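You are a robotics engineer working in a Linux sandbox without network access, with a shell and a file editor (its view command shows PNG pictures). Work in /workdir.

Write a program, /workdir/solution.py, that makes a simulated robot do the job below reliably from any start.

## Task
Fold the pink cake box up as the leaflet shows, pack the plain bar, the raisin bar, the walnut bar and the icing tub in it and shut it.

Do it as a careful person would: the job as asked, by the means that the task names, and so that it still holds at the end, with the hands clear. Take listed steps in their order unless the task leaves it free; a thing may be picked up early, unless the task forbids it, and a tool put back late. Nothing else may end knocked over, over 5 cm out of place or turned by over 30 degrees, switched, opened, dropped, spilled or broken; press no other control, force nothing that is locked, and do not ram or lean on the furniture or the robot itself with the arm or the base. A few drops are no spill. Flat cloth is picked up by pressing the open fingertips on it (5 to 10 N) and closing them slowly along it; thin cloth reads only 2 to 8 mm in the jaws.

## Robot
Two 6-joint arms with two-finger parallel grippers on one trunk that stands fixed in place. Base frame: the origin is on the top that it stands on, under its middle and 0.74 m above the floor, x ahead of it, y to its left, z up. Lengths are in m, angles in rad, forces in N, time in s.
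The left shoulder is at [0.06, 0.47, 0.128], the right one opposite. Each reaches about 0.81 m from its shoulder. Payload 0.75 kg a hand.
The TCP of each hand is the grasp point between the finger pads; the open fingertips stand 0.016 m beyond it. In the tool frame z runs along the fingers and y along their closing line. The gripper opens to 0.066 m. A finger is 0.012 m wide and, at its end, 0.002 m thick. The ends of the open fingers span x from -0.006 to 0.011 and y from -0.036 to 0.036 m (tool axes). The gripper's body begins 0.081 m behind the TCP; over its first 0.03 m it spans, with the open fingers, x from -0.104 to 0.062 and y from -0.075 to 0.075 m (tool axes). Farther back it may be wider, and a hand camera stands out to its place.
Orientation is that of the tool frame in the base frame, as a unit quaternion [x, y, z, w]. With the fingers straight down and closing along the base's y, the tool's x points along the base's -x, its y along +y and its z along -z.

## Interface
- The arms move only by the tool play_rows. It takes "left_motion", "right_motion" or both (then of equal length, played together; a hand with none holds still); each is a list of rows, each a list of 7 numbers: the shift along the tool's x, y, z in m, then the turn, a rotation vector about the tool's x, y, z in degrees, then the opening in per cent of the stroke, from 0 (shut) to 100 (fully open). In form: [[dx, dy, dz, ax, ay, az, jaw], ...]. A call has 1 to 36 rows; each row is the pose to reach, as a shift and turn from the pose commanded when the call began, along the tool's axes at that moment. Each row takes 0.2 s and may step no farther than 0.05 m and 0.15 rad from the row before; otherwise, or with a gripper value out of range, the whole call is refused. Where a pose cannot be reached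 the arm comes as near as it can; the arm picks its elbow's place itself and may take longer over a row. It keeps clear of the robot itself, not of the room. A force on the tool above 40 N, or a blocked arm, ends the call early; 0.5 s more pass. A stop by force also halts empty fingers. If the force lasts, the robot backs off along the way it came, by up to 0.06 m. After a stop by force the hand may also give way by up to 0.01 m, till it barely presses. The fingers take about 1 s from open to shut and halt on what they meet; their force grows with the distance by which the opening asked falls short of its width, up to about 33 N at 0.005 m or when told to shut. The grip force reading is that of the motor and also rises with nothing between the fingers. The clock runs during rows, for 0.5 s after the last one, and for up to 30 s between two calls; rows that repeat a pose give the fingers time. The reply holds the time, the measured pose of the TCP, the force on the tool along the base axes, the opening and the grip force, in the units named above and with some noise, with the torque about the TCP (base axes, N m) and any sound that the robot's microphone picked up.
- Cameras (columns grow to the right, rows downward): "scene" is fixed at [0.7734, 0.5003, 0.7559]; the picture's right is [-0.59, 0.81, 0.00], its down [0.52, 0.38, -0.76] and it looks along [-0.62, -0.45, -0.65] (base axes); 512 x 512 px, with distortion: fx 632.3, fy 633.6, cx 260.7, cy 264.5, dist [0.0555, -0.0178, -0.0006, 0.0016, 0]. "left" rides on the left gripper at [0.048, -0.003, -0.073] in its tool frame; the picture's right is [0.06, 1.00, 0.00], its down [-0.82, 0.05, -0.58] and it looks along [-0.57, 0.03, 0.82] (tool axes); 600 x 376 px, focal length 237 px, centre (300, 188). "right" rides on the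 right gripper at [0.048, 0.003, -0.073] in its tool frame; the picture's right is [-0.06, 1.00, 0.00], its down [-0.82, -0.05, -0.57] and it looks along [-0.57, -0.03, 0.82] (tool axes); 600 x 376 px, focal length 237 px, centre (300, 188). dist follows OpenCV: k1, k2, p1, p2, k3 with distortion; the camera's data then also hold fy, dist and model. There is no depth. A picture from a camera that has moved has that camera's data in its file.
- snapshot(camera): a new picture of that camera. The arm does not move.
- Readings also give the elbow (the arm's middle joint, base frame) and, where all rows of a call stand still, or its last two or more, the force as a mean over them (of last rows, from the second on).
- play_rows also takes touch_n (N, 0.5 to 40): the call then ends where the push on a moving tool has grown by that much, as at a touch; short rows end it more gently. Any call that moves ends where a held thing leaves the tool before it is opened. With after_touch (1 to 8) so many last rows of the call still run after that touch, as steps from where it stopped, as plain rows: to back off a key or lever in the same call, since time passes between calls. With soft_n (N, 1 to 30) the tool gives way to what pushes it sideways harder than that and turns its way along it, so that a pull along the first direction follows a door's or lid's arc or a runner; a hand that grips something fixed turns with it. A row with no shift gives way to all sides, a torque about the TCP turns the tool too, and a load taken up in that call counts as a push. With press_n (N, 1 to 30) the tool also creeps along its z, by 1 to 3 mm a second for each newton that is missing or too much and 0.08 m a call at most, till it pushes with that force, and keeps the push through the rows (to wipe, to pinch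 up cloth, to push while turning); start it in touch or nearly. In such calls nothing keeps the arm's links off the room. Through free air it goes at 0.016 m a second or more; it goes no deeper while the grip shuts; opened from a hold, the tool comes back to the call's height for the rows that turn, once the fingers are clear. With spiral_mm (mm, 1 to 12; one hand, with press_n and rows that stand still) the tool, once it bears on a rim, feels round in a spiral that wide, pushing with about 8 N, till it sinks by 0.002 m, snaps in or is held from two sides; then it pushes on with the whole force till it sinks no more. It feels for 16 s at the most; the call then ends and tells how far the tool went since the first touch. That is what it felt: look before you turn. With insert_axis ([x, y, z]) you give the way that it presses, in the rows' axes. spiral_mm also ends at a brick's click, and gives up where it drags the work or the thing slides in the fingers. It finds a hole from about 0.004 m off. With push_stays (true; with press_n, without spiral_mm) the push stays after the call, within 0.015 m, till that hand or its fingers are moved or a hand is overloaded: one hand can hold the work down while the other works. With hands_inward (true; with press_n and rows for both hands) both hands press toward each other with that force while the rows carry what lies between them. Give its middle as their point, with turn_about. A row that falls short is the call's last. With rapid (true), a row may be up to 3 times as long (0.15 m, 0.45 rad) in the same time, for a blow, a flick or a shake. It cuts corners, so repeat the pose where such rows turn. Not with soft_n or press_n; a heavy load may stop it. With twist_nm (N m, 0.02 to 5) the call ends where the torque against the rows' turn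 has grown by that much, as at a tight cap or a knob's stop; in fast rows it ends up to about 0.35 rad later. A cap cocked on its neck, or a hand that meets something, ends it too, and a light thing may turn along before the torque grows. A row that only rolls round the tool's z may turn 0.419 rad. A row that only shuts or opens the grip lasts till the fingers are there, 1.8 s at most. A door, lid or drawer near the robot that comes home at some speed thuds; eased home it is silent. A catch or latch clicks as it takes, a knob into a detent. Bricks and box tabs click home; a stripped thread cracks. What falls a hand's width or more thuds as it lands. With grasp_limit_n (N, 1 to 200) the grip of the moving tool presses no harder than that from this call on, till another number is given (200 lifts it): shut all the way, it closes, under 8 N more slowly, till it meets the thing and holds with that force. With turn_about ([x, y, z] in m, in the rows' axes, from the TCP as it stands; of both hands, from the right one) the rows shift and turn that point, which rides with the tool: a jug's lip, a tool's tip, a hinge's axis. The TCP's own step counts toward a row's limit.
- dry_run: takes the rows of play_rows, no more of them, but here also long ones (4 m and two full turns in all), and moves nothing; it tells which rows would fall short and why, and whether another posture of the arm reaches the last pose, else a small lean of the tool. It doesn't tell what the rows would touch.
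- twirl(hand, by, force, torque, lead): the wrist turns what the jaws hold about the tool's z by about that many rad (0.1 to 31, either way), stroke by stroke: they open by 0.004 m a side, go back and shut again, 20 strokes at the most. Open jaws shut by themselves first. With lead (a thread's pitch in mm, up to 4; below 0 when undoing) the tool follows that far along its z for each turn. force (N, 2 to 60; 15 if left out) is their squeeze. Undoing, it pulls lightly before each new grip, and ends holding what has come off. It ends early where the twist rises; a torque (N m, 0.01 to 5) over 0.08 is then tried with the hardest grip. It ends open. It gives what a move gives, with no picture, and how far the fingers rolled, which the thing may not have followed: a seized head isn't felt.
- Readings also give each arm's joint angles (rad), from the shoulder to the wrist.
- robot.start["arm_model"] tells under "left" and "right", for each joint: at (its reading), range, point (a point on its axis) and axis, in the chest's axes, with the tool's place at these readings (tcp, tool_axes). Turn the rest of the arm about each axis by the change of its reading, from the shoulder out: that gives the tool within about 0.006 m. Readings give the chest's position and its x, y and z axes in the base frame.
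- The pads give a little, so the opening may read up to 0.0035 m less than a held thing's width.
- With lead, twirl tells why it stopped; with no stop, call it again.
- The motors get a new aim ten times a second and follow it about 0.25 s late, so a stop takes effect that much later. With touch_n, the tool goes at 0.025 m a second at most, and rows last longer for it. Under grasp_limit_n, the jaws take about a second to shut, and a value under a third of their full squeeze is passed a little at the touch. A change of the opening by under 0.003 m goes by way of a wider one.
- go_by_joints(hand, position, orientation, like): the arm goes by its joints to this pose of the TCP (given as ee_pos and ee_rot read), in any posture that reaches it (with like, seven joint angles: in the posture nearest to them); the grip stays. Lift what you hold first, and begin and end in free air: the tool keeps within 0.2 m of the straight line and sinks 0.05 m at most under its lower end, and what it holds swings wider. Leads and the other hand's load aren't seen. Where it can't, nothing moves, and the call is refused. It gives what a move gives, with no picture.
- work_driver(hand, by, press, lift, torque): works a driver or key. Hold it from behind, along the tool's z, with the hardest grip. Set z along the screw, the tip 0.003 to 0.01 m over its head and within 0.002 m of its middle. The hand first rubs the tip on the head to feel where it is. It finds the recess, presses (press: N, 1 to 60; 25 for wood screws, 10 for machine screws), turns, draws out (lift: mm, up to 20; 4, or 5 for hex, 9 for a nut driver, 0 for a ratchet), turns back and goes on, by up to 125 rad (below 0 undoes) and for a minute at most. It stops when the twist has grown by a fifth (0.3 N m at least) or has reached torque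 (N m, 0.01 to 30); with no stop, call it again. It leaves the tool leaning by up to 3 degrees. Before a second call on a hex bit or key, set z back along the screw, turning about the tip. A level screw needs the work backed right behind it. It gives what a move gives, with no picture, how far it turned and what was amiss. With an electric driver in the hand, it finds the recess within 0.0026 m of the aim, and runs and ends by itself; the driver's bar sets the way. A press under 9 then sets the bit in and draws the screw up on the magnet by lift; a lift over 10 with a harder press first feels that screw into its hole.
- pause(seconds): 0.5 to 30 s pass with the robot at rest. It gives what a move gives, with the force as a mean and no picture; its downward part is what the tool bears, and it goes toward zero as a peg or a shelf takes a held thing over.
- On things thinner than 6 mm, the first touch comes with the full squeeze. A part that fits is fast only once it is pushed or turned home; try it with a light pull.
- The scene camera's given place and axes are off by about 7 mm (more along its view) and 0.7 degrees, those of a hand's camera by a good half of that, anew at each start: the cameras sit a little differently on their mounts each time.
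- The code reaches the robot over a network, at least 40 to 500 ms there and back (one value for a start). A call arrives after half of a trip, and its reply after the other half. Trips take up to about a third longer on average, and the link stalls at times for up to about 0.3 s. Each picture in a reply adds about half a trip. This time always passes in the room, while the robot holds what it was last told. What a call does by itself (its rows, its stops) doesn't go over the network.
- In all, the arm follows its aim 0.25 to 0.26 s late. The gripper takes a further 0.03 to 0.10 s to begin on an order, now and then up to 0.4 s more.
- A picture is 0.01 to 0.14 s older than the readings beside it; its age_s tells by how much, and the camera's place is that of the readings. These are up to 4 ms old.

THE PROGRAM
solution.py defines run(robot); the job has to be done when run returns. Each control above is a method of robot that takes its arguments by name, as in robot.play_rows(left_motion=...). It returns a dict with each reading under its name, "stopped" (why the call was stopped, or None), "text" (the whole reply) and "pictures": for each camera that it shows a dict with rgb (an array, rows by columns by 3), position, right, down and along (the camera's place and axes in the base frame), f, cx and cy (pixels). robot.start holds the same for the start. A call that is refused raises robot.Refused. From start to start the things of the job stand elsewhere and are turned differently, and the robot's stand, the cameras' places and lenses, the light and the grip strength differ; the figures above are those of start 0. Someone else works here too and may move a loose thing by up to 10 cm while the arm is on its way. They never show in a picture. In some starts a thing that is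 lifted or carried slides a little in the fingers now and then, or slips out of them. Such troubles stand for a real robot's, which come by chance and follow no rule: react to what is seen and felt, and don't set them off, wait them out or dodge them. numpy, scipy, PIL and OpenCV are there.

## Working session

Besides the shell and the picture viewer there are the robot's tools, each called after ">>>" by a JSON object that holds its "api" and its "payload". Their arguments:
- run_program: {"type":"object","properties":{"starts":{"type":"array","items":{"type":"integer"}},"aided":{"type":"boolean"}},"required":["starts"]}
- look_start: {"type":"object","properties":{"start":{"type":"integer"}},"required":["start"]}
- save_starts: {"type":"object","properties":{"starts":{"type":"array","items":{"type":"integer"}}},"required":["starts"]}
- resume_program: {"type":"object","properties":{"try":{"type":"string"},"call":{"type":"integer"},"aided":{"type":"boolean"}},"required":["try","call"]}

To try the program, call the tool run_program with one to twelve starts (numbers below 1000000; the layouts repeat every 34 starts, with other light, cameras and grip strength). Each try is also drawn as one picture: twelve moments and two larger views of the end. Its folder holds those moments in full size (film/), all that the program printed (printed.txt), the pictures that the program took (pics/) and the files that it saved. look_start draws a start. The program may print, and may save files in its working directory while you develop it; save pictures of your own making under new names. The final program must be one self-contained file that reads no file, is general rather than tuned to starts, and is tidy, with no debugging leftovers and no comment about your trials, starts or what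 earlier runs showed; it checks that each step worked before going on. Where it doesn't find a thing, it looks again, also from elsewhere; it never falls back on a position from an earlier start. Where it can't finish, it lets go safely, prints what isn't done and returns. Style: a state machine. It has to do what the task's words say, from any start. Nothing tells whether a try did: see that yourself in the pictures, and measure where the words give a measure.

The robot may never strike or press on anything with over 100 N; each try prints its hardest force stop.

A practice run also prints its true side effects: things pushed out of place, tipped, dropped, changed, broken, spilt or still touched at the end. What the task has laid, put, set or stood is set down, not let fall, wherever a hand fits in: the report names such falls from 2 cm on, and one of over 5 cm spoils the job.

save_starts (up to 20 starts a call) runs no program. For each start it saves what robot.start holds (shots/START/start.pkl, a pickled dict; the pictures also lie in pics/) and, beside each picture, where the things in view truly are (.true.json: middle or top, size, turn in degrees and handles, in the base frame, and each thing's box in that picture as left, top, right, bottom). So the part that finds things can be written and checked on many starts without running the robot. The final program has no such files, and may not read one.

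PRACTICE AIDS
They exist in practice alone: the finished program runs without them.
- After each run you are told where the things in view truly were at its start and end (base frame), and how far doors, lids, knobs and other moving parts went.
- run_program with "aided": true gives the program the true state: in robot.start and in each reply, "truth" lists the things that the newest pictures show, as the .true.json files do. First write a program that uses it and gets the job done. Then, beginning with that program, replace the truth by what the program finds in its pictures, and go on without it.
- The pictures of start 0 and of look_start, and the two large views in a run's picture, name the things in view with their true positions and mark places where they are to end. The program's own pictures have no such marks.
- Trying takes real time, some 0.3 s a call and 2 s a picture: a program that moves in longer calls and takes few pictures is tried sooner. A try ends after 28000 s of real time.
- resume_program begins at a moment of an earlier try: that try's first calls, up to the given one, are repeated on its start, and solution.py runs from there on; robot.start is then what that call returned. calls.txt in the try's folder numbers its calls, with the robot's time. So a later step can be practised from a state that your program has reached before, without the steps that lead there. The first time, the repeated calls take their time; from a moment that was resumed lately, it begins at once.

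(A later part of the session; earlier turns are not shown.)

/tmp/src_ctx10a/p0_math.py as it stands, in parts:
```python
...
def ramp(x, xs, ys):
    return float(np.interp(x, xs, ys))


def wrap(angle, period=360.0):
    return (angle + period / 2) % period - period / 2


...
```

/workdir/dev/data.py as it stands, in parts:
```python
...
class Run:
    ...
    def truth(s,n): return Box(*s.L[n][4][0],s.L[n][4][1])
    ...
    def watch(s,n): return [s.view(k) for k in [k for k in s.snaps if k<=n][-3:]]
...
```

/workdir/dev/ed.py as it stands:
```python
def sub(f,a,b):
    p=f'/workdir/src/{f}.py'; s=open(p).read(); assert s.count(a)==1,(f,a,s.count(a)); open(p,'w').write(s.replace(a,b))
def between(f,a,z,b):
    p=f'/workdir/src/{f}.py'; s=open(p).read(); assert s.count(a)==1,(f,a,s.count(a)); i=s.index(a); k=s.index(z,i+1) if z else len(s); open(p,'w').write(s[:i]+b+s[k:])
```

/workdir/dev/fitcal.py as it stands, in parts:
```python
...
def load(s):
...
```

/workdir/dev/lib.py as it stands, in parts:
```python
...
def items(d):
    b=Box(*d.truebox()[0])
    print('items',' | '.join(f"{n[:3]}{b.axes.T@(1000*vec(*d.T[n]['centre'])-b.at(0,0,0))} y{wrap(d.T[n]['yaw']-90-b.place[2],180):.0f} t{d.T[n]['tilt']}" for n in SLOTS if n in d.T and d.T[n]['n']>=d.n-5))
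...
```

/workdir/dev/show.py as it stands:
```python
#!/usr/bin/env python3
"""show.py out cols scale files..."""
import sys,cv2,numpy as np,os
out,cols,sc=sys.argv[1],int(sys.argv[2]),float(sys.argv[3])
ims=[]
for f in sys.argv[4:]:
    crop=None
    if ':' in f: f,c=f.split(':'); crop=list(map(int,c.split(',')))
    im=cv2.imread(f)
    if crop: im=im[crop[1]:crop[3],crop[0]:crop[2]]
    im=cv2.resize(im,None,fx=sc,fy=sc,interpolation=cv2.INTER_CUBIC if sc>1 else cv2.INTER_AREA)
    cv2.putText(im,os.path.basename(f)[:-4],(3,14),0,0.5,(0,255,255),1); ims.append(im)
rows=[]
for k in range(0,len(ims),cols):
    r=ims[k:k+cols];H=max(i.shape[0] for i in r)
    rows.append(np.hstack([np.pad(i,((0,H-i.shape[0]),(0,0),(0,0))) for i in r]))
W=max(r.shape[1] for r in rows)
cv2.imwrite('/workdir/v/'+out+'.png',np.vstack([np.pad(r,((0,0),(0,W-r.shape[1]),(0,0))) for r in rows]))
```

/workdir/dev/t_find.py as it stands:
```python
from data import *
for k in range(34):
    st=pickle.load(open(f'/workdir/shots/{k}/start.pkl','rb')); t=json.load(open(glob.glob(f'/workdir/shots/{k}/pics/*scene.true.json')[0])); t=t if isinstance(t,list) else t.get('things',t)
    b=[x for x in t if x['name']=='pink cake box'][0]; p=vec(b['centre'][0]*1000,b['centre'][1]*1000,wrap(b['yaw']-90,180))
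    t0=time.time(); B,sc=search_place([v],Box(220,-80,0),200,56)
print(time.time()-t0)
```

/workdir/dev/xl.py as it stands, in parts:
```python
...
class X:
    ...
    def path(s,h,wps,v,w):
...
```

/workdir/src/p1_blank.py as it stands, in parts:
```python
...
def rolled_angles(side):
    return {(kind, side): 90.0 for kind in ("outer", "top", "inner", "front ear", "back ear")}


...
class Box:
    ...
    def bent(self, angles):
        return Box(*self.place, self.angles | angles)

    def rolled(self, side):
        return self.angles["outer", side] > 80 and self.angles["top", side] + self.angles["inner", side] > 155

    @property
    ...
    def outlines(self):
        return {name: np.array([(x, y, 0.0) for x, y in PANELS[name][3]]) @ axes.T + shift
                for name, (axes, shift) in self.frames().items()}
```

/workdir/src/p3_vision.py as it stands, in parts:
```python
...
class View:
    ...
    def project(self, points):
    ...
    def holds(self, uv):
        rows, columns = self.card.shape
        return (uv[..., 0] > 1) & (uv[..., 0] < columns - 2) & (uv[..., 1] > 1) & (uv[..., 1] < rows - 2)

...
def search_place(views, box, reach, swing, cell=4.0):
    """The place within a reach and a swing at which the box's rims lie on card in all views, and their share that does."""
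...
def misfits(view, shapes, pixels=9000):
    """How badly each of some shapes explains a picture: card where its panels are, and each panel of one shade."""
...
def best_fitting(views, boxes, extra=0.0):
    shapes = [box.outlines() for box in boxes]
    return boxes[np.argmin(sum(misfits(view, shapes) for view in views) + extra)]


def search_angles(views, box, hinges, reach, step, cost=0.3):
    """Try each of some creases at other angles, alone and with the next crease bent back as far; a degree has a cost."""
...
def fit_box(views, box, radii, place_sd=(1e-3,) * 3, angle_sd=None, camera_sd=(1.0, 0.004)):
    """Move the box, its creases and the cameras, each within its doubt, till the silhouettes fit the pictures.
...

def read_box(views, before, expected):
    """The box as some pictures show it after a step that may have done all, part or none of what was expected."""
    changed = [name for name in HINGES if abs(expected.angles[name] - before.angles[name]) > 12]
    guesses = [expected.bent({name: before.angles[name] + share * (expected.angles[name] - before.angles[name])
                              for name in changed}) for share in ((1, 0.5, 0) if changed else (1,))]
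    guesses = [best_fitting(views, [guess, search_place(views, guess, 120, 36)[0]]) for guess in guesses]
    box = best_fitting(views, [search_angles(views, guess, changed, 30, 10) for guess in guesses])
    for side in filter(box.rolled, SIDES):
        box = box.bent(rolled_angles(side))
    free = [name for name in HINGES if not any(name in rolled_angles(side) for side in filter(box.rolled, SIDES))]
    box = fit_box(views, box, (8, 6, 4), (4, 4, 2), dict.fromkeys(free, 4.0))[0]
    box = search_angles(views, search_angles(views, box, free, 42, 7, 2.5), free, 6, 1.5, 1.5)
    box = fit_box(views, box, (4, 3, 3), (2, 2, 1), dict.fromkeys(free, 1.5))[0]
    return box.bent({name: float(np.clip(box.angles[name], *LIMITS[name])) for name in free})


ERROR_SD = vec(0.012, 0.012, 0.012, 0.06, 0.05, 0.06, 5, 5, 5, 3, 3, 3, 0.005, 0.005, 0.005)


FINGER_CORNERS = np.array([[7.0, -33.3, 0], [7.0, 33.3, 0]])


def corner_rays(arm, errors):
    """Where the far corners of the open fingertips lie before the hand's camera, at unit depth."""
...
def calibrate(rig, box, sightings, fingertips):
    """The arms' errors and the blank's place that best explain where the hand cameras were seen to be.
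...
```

```bash
cd /workdir; grep -h "^== \(roll\|latch\)" runs/045_*/out.txt | sed 's/box\[[^]]*\]//' | awk '{s=$2" "$4" "$6; for(i=8;i<=NF;i++) if ($i ~ /^(out|top|in|front|back)/) s=s" "$i; print s}' | cut -c1-150; grep -c click runs/045_*/out.txt; grep -h "SOUND" runs/045_*/out.txt | sed 's/.*\] //' | sort | uniq -c
```

```text
roll right 1 in-=92 top-=88 out-=90 back=86
roll left 1 in-=92 top-=88 out-=90 in+=26 top+=60 back=86 out+=52
roll left 2 in-=91 top-=88 out-=90 in+=92 top+=89 back=86 out+=90
roll right 1 in-=27 top-=59 out-=51 back=86 front=90
roll right 2 in-=92 top-=89 out-=90 back=86
roll left 1 in-=88 top-=91 out-=90 in+=92 top+=88 back=86 out+=90
roll right 1 in-=92 top-=88 out-=90 back=86
roll left 1 in+=92 top+=89 in-=91 out+=90 top-=88 out-=90 back=86
roll right 1 in-=92 top-=88 out-=90 back=85
roll left 1 in-=89 top-=90 out-=90 in+=92 back=86 out+=90 top+=89
roll right 1 in-=92 top-=88 out-=90 back=86
roll left 1 in-=91 top-=89 out-=90 in+=92 back=86 out+=90 top+=89
roll right 1 front=91 back=85 out-=51 top-=59 in-=26
roll right 2 back=86 out-=90 top-=88 in-=92
roll left 1 out+=90 top+=89 in+=91 back=86 out-=90 top-=88 in-=92
roll right 1 in-=97 top-=83 out-=90 back=85
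latch right 1 in-=90 top-=89 out-=90 back=85 front=91
roll left 1 in-=90 top-=89 out-=90 in+=43 top+=57 out+=51 back=86
roll left 2 in-=90 top-=89 out-=90 in+=43 top+=57 out+=51 back=86
roll left 3 in-=89 top-=90 out-=90 in+=95 top+=84 out+=90 back=86
latch left 1 in-=89 top-=90 out-=90 in+=91 top+=88 out+=90 back=86 front=91
roll right 1 in-=92 top-=88 out-=90 back=86
roll left 1 in-=90 top-=89 out-=90 in+=96 top+=83 out+=90 back=86
latch left 1 in-=90 top-=89 out-=90 in+=91 top+=88 out+=90 back=86 front=91
roll right 1 front=91 out-=90 in-=92 top-=88
roll left 1 out+=90 top+=89 in+=92 front=91 out-=90 in-=92 top-=88
roll right 1 front=90 back=83 out-=51 top-=36 in-=68
roll right 2 front=90 back=83 out-=51 top-=36 in-=70
roll right 3 front=90 back=83 out-=51 top-=36 in-=71
roll right 4 front=90 back=82 out-=51 top-=36 in-=72
roll right 5 front=90 back=83 out-=51 top-=36 in-=72
roll right 1 in-=92 top-=88 out-=90 back=86
roll left 1 in-=88 top-=91 out-=90 in+=92 top+=88 back=86 out+=90
runs/045_start1/out.txt:2
runs/045_start11/out.txt:2
runs/045_start13/out.txt:2
runs/045_start16/out.txt:2
runs/045_start19/out.txt:0
runs/045_start22/out.txt:2
runs/045_start25/out.txt:2
runs/045_start28/out.txt:2
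runs/045_start33/out.txt:2
runs/045_start4/out.txt:2
runs/045_start6/out.txt:0
runs/045_start9/out.txt:2
     20 heard click, click
```

```bash
cd /workdir/dev; export OMP_NUM_THREADS=1 OPENBLAS_NUM_THREADS=1; cat > /tmp/d1.py <<'E'
import sys; sys.path.insert(0,'/workdir/dev')
from t_obs import *
res={(r[0],r[2]):r for r in pickle.load(open('/tmp/obs.pkl','rb'))}
for a in sys.argv[1:]:
    name,n=a.split(':'); n=int(n); R=Run(name); R.calibrate(); T=R.truth(n); V=R.watch(n); r=res[name,n]; E=Box(*r[6],r[7])
    print(a,[misfits(v,[T.outlines(),E.outlines()]).round() for v in V])
    T2=fit_box(V,T,(4,3,3),(2,2,1),dict.fromkeys(HINGES,1.5))[0]
    print('  after fit',[misfits(v,[T2.outlines(),E.outlines()]).round() for v in V], {sn(k):round(v) for k,v in T2.angles.items() if abs(v)>3})
E
python3 /tmp/d1.py 045_start6:102 045_start6:124 045_start11:109 045_start11:225 045_start1:96 045_start11:349;  python3 ov.py 045_start6:102:e 045_start11:109:e 045_start11:225:e; python3 - <<'E'
import cv2
im=cv2.imread('/workdir/v/a.png'); cv2.imwrite('/workdir/v/a.png',cv2.resize(im,None,fx=.8,fy=.8,interpolation=cv2.INTER_AREA))
E
```

```text
045_start6:102 [array([3102., 4058.]), array([3241., 3547.]), array([4287., 4381.])]
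  after fit [array([3174., 4383.]), array([3162., 3717.]), array([4667., 4627.])] {'back': 80, 'lid': -40, 'be-': -18, 'be+': -24}
045_start6:124 [array([2885., 3600.]), array([2838., 4157.]), array([5529., 5462.])]
  after fit [array([2980., 3458.]), array([2851., 4149.]), array([5529., 5571.])] {'back': 81, 'lid': -43, 'be-': -18, 'be+': -23}
045_start11:109 [array([3020., 2928.]), array([2690., 2784.]), array([3768., 4038.])]
  after fit [array([2504., 2724.]), array([3076., 3015.]), array([3901., 3928.])] {'back': 66, 'lid': -3, 'be-': 4, 'wing-': -41}
045_start11:225 [array([3461., 3332.]), array([3303., 3857.]), array([4525., 4139.])]
  after fit [array([3355., 3555.]), array([3324., 3848.]), array([4415., 4119.])] {'back': 82, 'lid': -42, 'be-': -19, 'wing-': -20, 'be+': -29}
045_start1:96 [array([9136., 4125.]), array([3040., 2068.]), array([2716., 1228.])]
  after fit [array([5001., 3820.]), array([2192., 2058.]), array([1706., 1228.])] {'be-': 5}
045_start11:349 [array([5186., 5356.]), array([4196., 3972.]), array([4998., 4836.])]
  after fit [array([4975., 4989.]), array([3842., 3659.]), array([4891., 4858.])] {'front': 94, 'back': 85, 'lid': -35, 'fe-': 87, 'be-': 90, 'wing-': -28, 'fe+': 88, 'be+': 83}
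```

View /workdir/v/a.png

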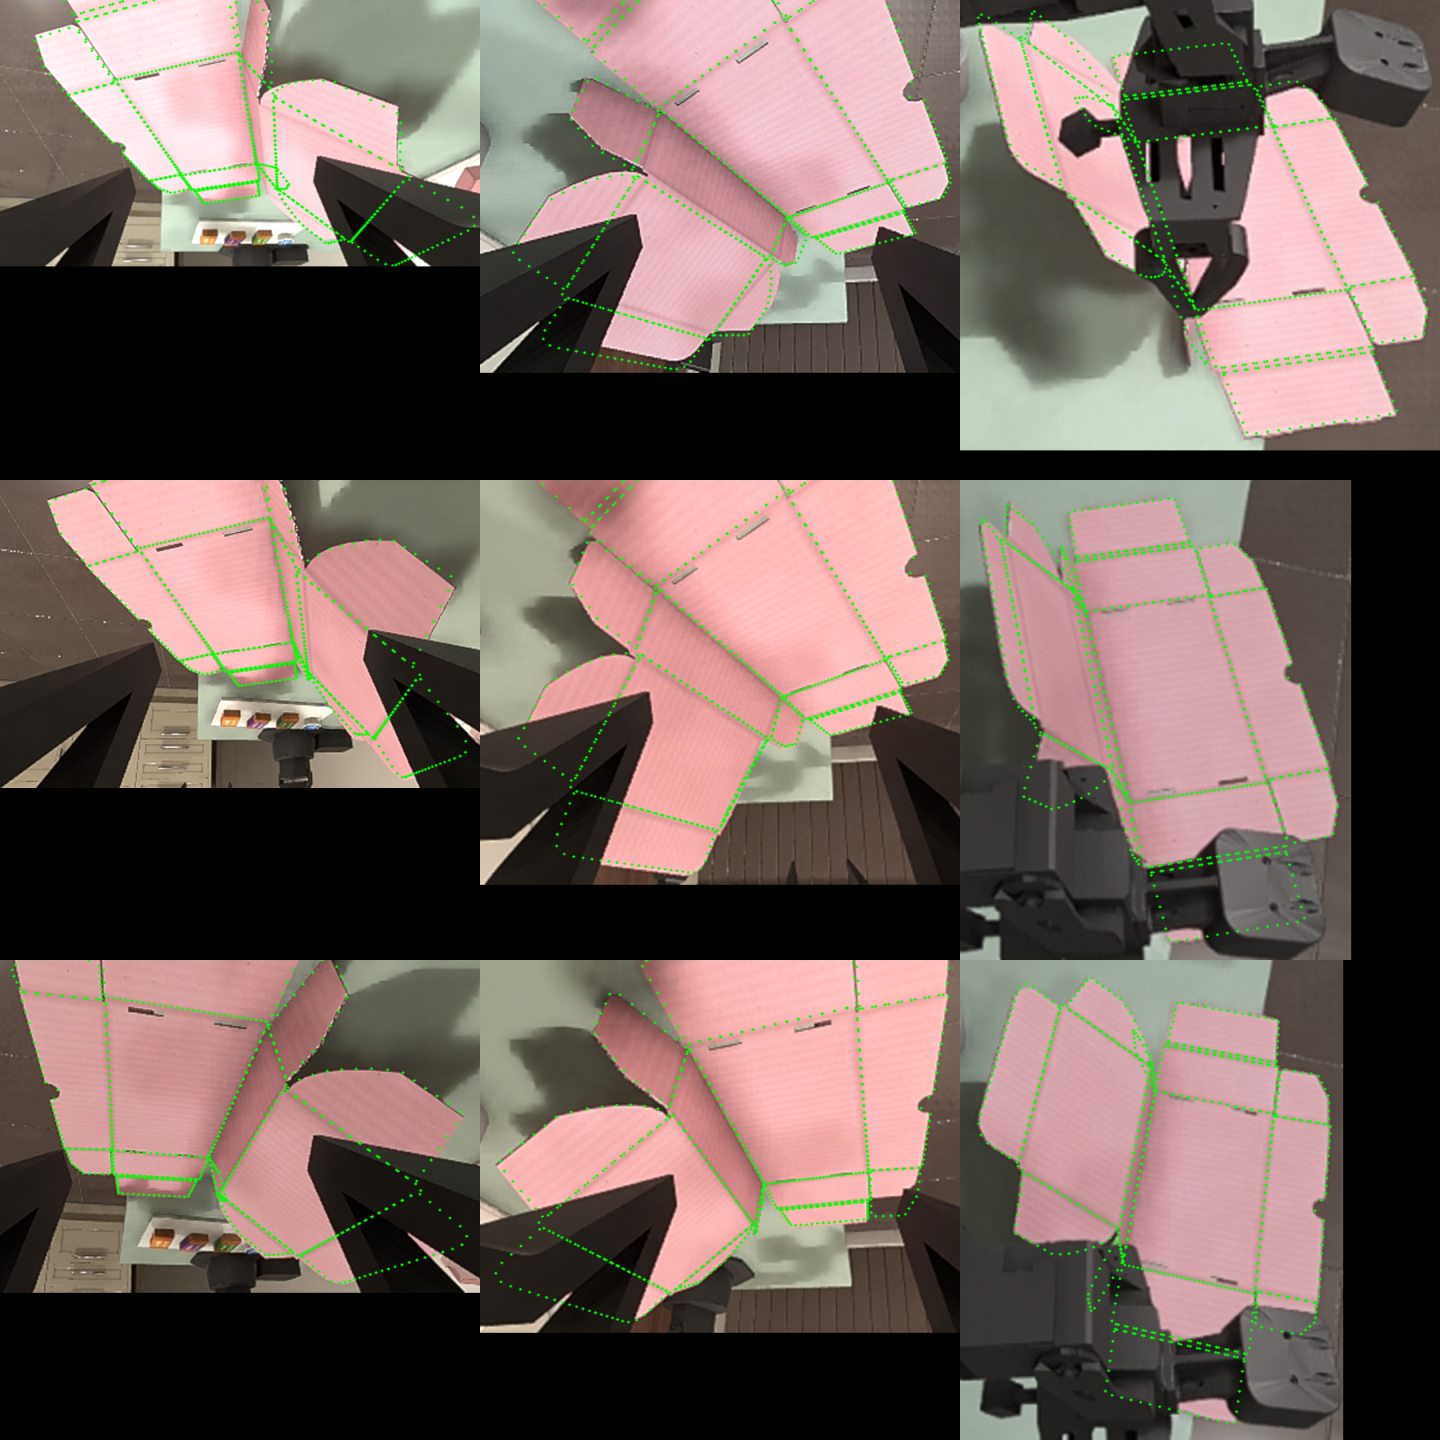

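```bash
cd /workdir; cat > /tmp/e4.py <<'E'
import sys; sys.path.insert(0,'/workdir/dev')
from ed import *
between('p3_vision','def read_box(','ERROR_SD =','''def read_box(views, before, expected):
    """The box as some pictures show it after a step that may have done all, part or none of what was expected."""
    changed = [name for name in HINGES if abs(expected.angles[name] - before.angles[name]) > 12]
    guesses = []
    for share in (1, 0.6, 0) if changed else (1,):
        box = expected.bent({name: ramp(share, (0, 1), (before.angles[name], expected.angles[name])) for name in changed})
        box = best_fitting(views, [box, search_place(views, box, 120, 36)[0]])
        box = fit_box(views, box, (8, 6, 4), (4, 4, 2), dict.fromkeys(changed, 4.0), (1e-3, 1e-6))[0]
        guesses += [box, search_angles(views, box, changed, 30, 10, 2.5)]
    box, free = best_fitting(views, guesses), list(HINGES)
    for side in SIDES:
        if box.rolled(side):
            box = box.bent(rolled_angles(side))
            box = best_fitting(views, [box, box.bent({("outer", side): 51, ("top", side): 50, ("inner", side): 45})])
        if box.rolled(side):
            free = [name for name in free if name not in rolled_angles(side)]
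    box = fit_box(views, box, (6, 4), (3, 3, 1.5), dict.fromkeys(free, 3.0))[0]
    box = search_angles(views, search_angles(views, box, free, 42, 7, 2.5), free, 6, 1.5, 1.5)
    box = fit_box(views, box, (4, 3, 3), (2, 2, 1), dict.fromkeys(free, 1.5))[0]
    return box.bent({name: float(np.clip(box.angles[name], *LIMITS[name])) for name in free})


''')
sub('p1_blank','''        return self.angles["outer", side] > 80 and self.angles["top", side] + self.angles["inner", side] > 155
''','''        """A side wall that is not rolled in springs half way back."""
        return self.angles["outer", side] > 72
''')
E
python3 /tmp/e4.py; cd dev; sed -i "s/B,sc=search_place(\[v\],Box(220,-80,0),200,56)/v=View(st['pictures']['scene']); v.mind_pole(); B,sc=search_place([v],Box(220,-80,0),200,56)/" t_find.py; sed -i 's/^    t0=time.time(); v=View.*search_place(\[v\],Box(220,-80,0),200,56)$/&; print(k,B.place-p,f"{sc:.2f}",end=" | ")/' t_find.py; export OMP_NUM_THREADS=1 OPENBLAS_NUM_THREADS=1; python3 t_find.py; (python3 t_obs.py '045_*' > /tmp/obs.txt 2>&1 &) ; cd ..; ls runs/045_start9/*left.png | tail -28 | xargs -n1 basename | tr '\n' ' '
```

```text
0 [-17.  -2.   0.] 0.80 | 1 [-4. 12. -2.] 0.87 | 2 [ 1. 19.  0.] 0.93 | 3 [-26.  -6.   1.] 0.86 | 4 [ -2. -13.  -1.] 0.74 | 5 [-15.  10.   0.] 0.95 | 6 [21.  6. -1.] 0.76 | 7 [  1. -13.  -1.] 0.62 | 8 [19.  8.  0.] 0.68 | 9 [8. 5. 1.] 0.79 | 10 [-10.  17.   1.] 0.76 | 11 [-3.  0. -1.] 0.74 | 12 [14. -5. -1.] 0.81 | 13 [ 1. -1.  0.] 0.85 | 14 [ 7. -2.  0.] 0.79 | 15 [-13.  -4.   0.] 0.86 | 16 [-3. 19.  0.] 0.89 | 17 [-10.   2.   0.] 0.86 | 18 [ 0. -4.  0.] 0.77 | 19 [-4.  7.  1.] 0.86 | 20 [12.  3.  0.] 0.79 | 21 [-1.  4.  1.] 0.82 | 22 [ -2. -26.   1.] 0.84 | 23 [-5. -9.  0.] 0.58 | 24 [-15.  46.   9.] 0.29 | 25 [-8.  8. -1.] 0.81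 | 26 [-4. -7.  0.] 0.80 | 27 [23.  5. -1.] 0.65 | 28 [-4.  8.  0.] 0.90 | 29 [ 3.  7. -1.] 0.37 | 30 [14.  2.  0.] 0.82 | 31 [-6. 11. -1.] 0.87 | 32 [  3. -15.   0.] 0.77 | 33 [ 19. -14.   0.] 0.84 | 0.4485039710998535
450_left.png 484_left.png 488_left.png 490_left.png 494_left.png 500_left.png 506_left.png 514_left.png 518_left.png 520_left.png 525_left.png 533_left.png 536_left.png 544_left.png 548_left.png 550_left.png 553_left.png 558_left.png 564_left.png 571_left.png 575_left.png 577_left.png 582_left.png 588_left.png 594_left.png 601_left.png 629_left.png 664_left.png 
```

```bash
cd /workdir; r=runs/045_start9; python3 dev/show.py a 3 0.9 $r/{488,490,494,500,506,518,520,525,533,548,550,553,558,564,575,577,582,588}_left.png
```

```text
(no output)
```

View /workdir/v/a.png

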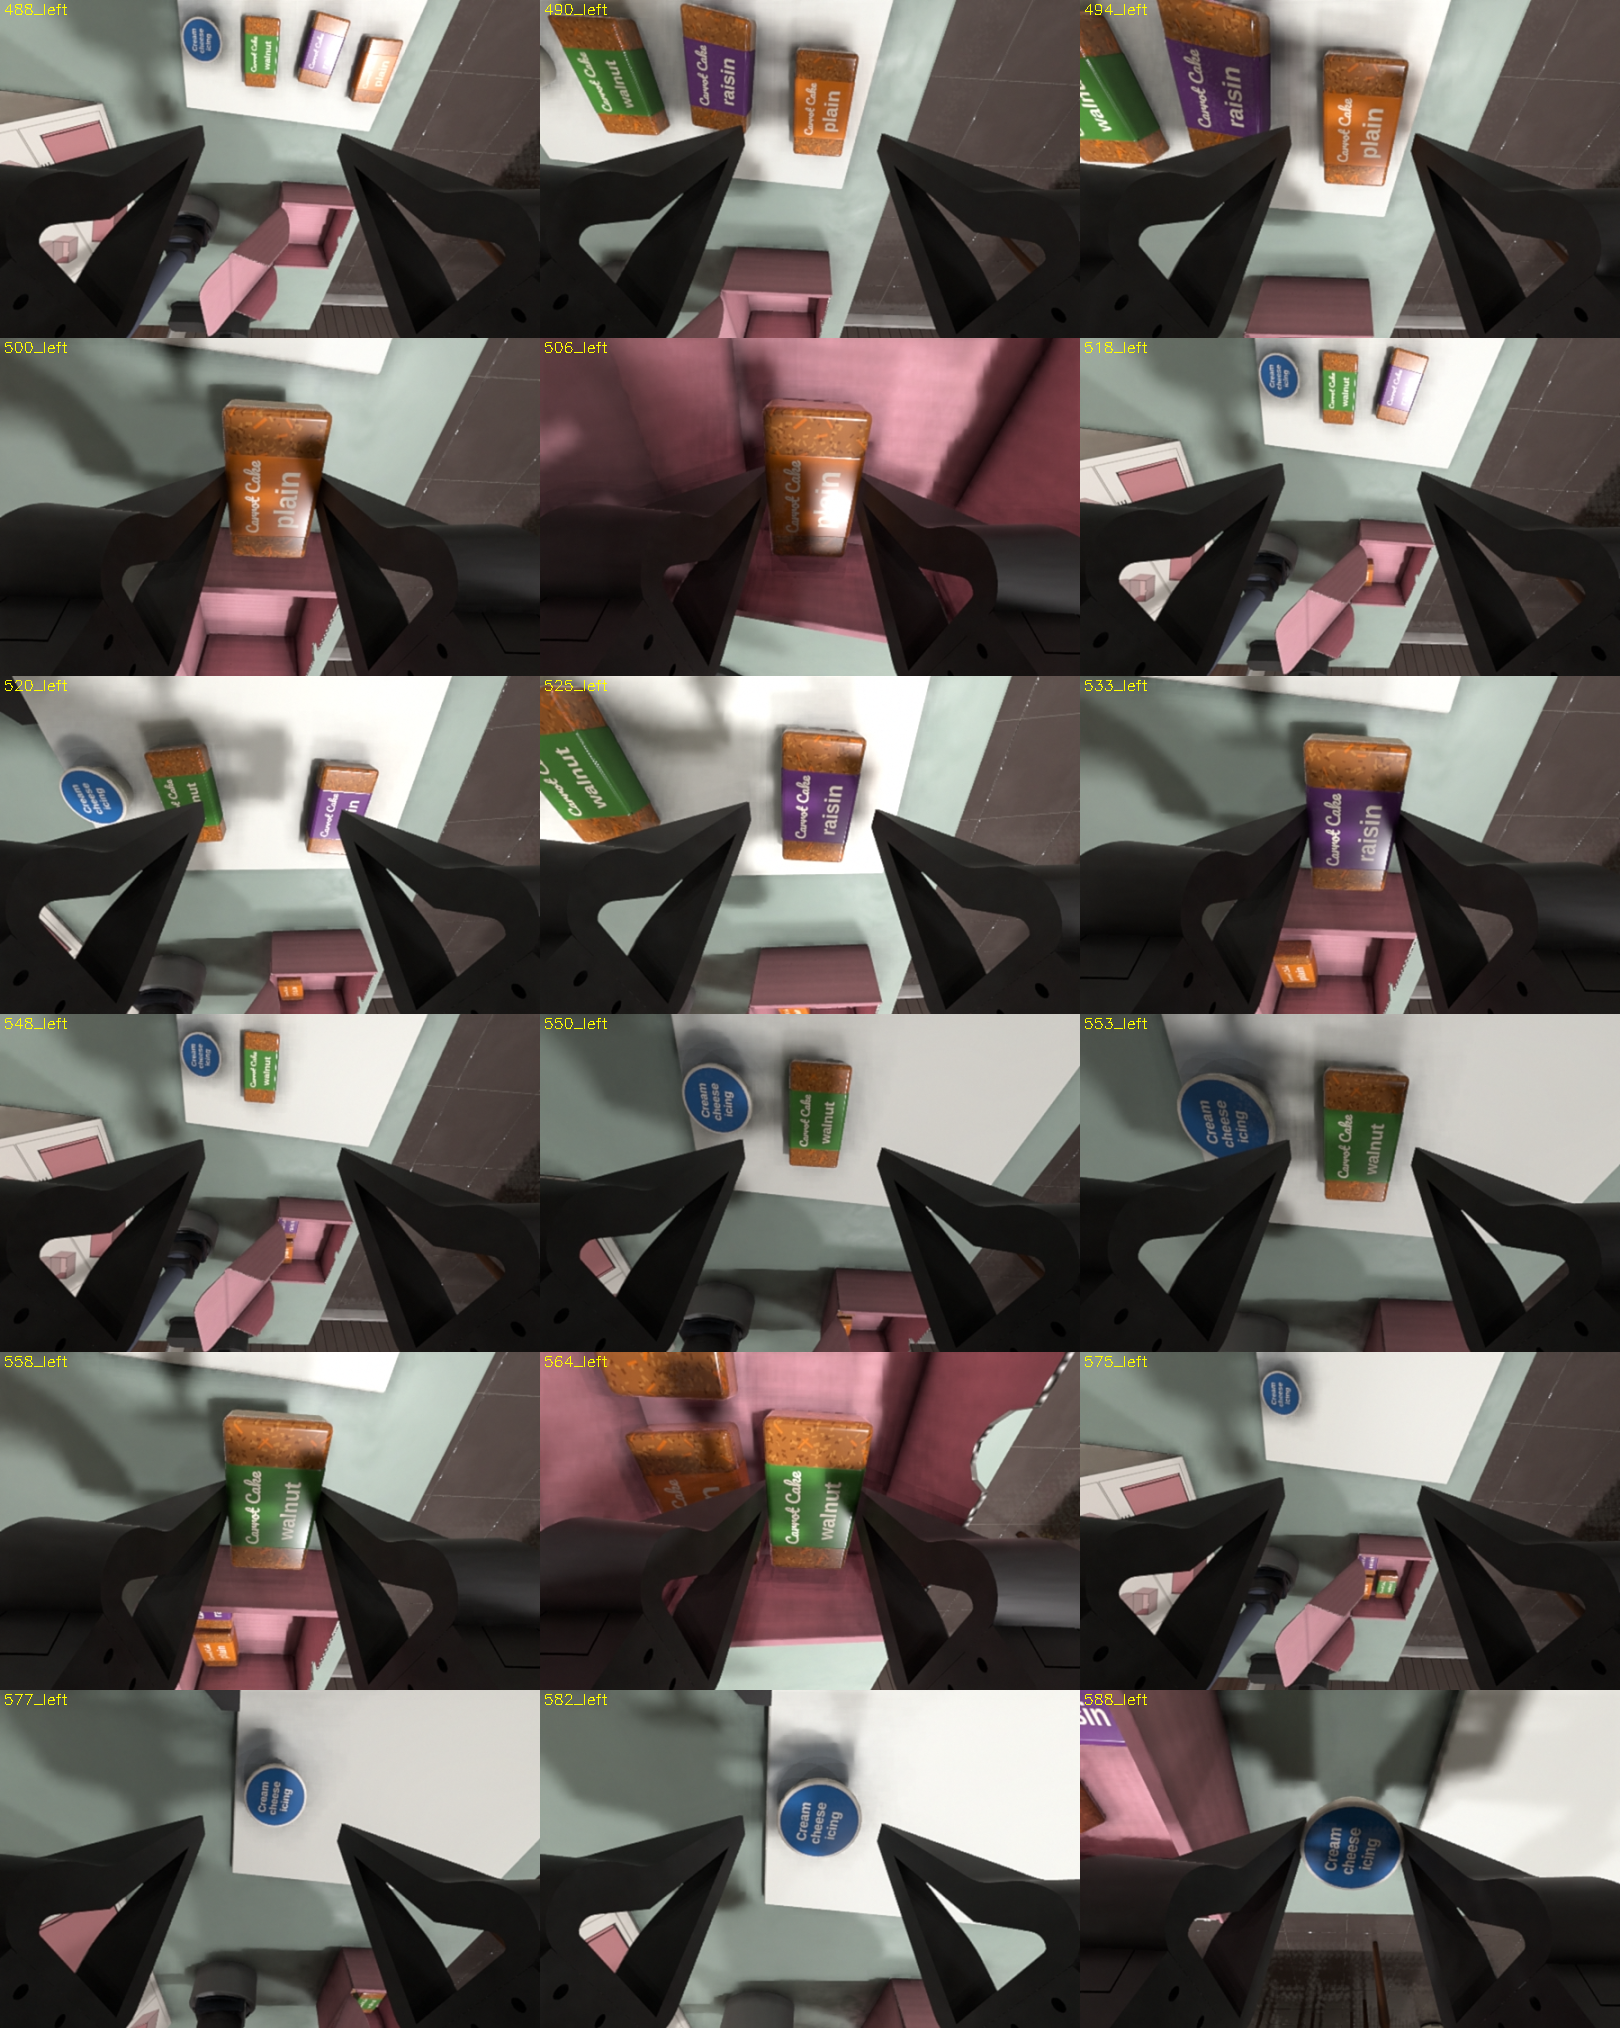

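```bash
cd /workdir/dev; export OMP_NUM_THREADS=1 OPENBLAS_NUM_THREADS=1; cat > /tmp/hue.py <<'E'
import sys; sys.path.insert(0,'/workdir/dev')
from data import *
for k in range(0,34,2):
    st=pickle.load(open(f'/workdir/shots/{k}/start.pkl','rb')); out=[]
    for cam in ('left',):
        f=glob.glob(f'/workdir/shots/{k}/pics/*{cam}.true.json')
        t=json.load(open(f[0])); t=t if isinstance(t,list) else t.get('things',t)
        im=np.asarray(st['pictures'][cam]['rgb']); hsv=cv2.cvtColor(im.astype(np.float32)/255,cv2.COLOR_RGB2HSV)
        for x in t:
            if x['name'] in SLOTS:
                b=[v for kk,v in x.items() if 'box' in kk][0]; l,tp,r,bt=map(int,b); P=hsv[tp:bt,l:r].reshape(-1,3); P=P[(P[:,1]>.3)&(P[:,2]>.2)]
                c={'pla':25,'rai':280,'wal':112,'ici':212}[x['name'][:3]]; Q=P[np.abs(wrap(P[:,0]-c))<45]
                if len(Q)>20: out.append(f"{x['name'][:3]} {np.percentile(Q[:,0],[5,50,95]).round()} s{np.median(Q[:,1]):.2f}")
    print(k,' '.join(out))
for p in sorted(glob.glob('/workdir/runs/045_*')):
    R=Run(os.path.basename(p)); st=[n for t,n in R.steps if 'pack the ic' in t]
    if not st: continue
    R.calibrate(); out=[]
    for v in R.watch(st[-1]):
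        hsv=cv2.cvtColor(v.rgb.astype(np.float32)/255,cv2.COLOR_RGB2HSV); o=[]
        for name in SLOTS:
            t=R.L[st[-1]][6][name]; c=1000*vec(*t['centre'])+(0,0,10); a=rz(np.radians(t['yaw']))
            pts=np.array([c+a@vec(x,y,0) for x in np.linspace(-12,12,9) for y in np.linspace(-12,12,9)]); uv=v.project(pts).round().astype(int); uv=uv[v.holds(uv)]
            P=hsv[uv[:,1],uv[:,0]]; cc={'pla':25,'rai':280,'wal':112,'ici':212}[name[:3]]; P=P[np.abs(wrap(P[:,0]-cc))<35]
            o.append(f'{np.median(P[:,0]):.0f}/{np.median(P[:,1]):.2f}' if len(P)>10 else '-')
        m=v.table>0; cm=v.card>0
        out.append(' '.join(o)+f' T{np.median(hsv[m][:,0]):.0f}/{np.percentile(hsv[m][:,1],95):.2f} C{np.percentile(wrap(hsv[cm][:,0]),[3,97]).round()}')
    print(R.name[4:],' | '.join(out))
E
python3 /tmp/hue.py; cat /tmp/obs.txt | grep -v "shut the lid"
```

```text
Traceback (most recent call last):
  File "/tmp/hue.py", line 11, in <module>
    b=[v for kk,v in x.items() if 'box' in kk][0]; l,tp,r,bt=map(int,b); P=hsv[tp:bt,l:r].reshape(-1,3); P=P[(P[:,1]>.3)&(P[:,2]>.2)]
      ~~~~~~~~~~~~~~~~~~~~~~~~~~~~~~~~~~~~~~~~^^^
IndexError: list index out of range
```

```bash
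cd /workdir/dev; export OMP_NUM_THREADS=1 OPENBLAS_NUM_THREADS=1; python3 - <<'E'
import json,glob
t=json.load(open(glob.glob('/workdir/shots/0/pics/*left.true.json')[0])); t=t if isinstance(t,list) else t.get('things',t)
print([x for x in t if 'bar' in x['name'] or 'tub' in x['name']][:4])
E
sed -i 's/^for k in range(0,34,2):/for k in []:/' /tmp/hue.py; python3 /tmp/hue.py
```

```text
[{'name': 'plain bar', 'centre': [0.255, 0.303, 0.02], 'size': [0.075, 0.04, 0.02], 'yaw': 97.0, 'tilt': 0, 'foot_top_z': [0.01, 0.03], 'box': [71, 0, 159, 30]}, {'name': 'raisin bar', 'centre': [0.183, 0.31, 0.02], 'size': [0.075, 0.04, 0.02], 'yaw': 89.0, 'tilt': 0, 'foot_top_z': [0.01, 0.03]}, {'name': 'walnut bar', 'centre': [0.112, 0.293, 0.02], 'size': [0.075, 0.04, 0.02], 'yaw': 98.0, 'tilt': 0, 'foot_top_z': [0.01, 0.03]}, {'name': 'icing tub', 'centre': [0.042, 0.294, 0.021], 'size': [0.046, 0.046, 0.021], 'yaw': 94.0, 'tilt': 0, 'foot_top_z': [0.01, 0.031]}]
start1 26/0.52 285/0.33 108/0.38 212/0.45 T94/0.13 C[-16.  -2.] | 27/0.58 283/0.31 104/0.40 213/0.47 T150/0.13 C[-16.  -3.] | 27/0.63 291/0.35 99/0.38 213/0.44 T120/0.12 C[-16.  -3.]
start11 24/0.70 307/0.51 96/0.55 211/0.46 T37/0.27 C[-3.  7.] | 25/0.67 307/0.50 91/0.56 211/0.44 T63/0.22 C[-1.  9.] | 27/0.62 294/0.37 102/0.45 210/0.50 T115/0.20 C[-9.  5.]
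start13 26/0.67 303/0.50 97/0.60 210/0.46 T39/0.27 C[-3.  7.] | 26/0.61 296/0.33 94/0.40 214/0.39 T94/0.15 C[-8.  4.] | 29/0.66 309/0.48 94/0.48 210/0.40 T65/0.21 C[-3.  9.]
start16 25/0.60 284/0.36 108/0.49 214/0.51 T160/0.12 C[-22.  -7.] | 24/0.73 299/0.52 95/0.56 213/0.61 T55/0.17 C[-8.  2.] | 26/0.67 296/0.32 99/0.44 213/0.52 T132/0.12 C[-14.  -2.]
start22 24/0.53 292/0.32 103/0.37 213/0.39 T49/0.15 C[-14.   0.] | 26/0.57 289/0.25 99/0.40 214/0.43 T139/0.11 C[-13.   0.] | 29/0.68 285/0.41 107/0.46 211/0.62 T159/0.12 C[-20.  -6.]
start25 24/0.68 301/0.48 99/0.59 213/0.38 T38/0.24 C[-5.  7.] | 25/0.80 302/0.53 94/0.57 210/0.67 T65/0.19 C[-5.  5.] | 28/0.71 293/0.42 101/0.51 210/0.59 T42/0.19 C[-9.  4.]
start28 27/0.56 283/0.35 110/0.45 211/0.50 T132/0.14 C[-20.  -4.] | 26/0.60 291/0.25 99/0.38 213/0.43 T135/0.11 C[-13.   0.] | 31/0.66 290/0.39 104/0.42 208/0.57 T143/0.13 C[-13.   2.]
start33 24/0.63 299/0.52 101/0.59 214/0.55 T33/0.24 C[-9.  2.] | 25/0.60 288/0.34 102/0.38 215/0.43 T146/0.12 C[-16.   0.] | 26/0.64 297/0.34 102/0.45 212/0.52 T102/0.13 C[-12.   1.]
start4 23/0.64 310/0.51 95/0.62 213/0.29 T35/0.30 C[-1. 10.] | 26/0.74 300/0.50 93/0.57 210/0.61 T74/0.18 C[-5.  6.] | 27/0.70 309/0.50 93/0.51 208/0.51 T37/0.27 C[-3. 10.]
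start9 22/0.58 300/0.40 99/0.51 215/0.43 T30/0.20 C[-12.  -1.] | 24/0.62 292/0.32 96/0.38 213/0.43 T120/0.11 C[-12.   0.] | 27/0.70 295/0.39 101/0.47 211/0.58 T115/0.12 C[-11.   2.]
```

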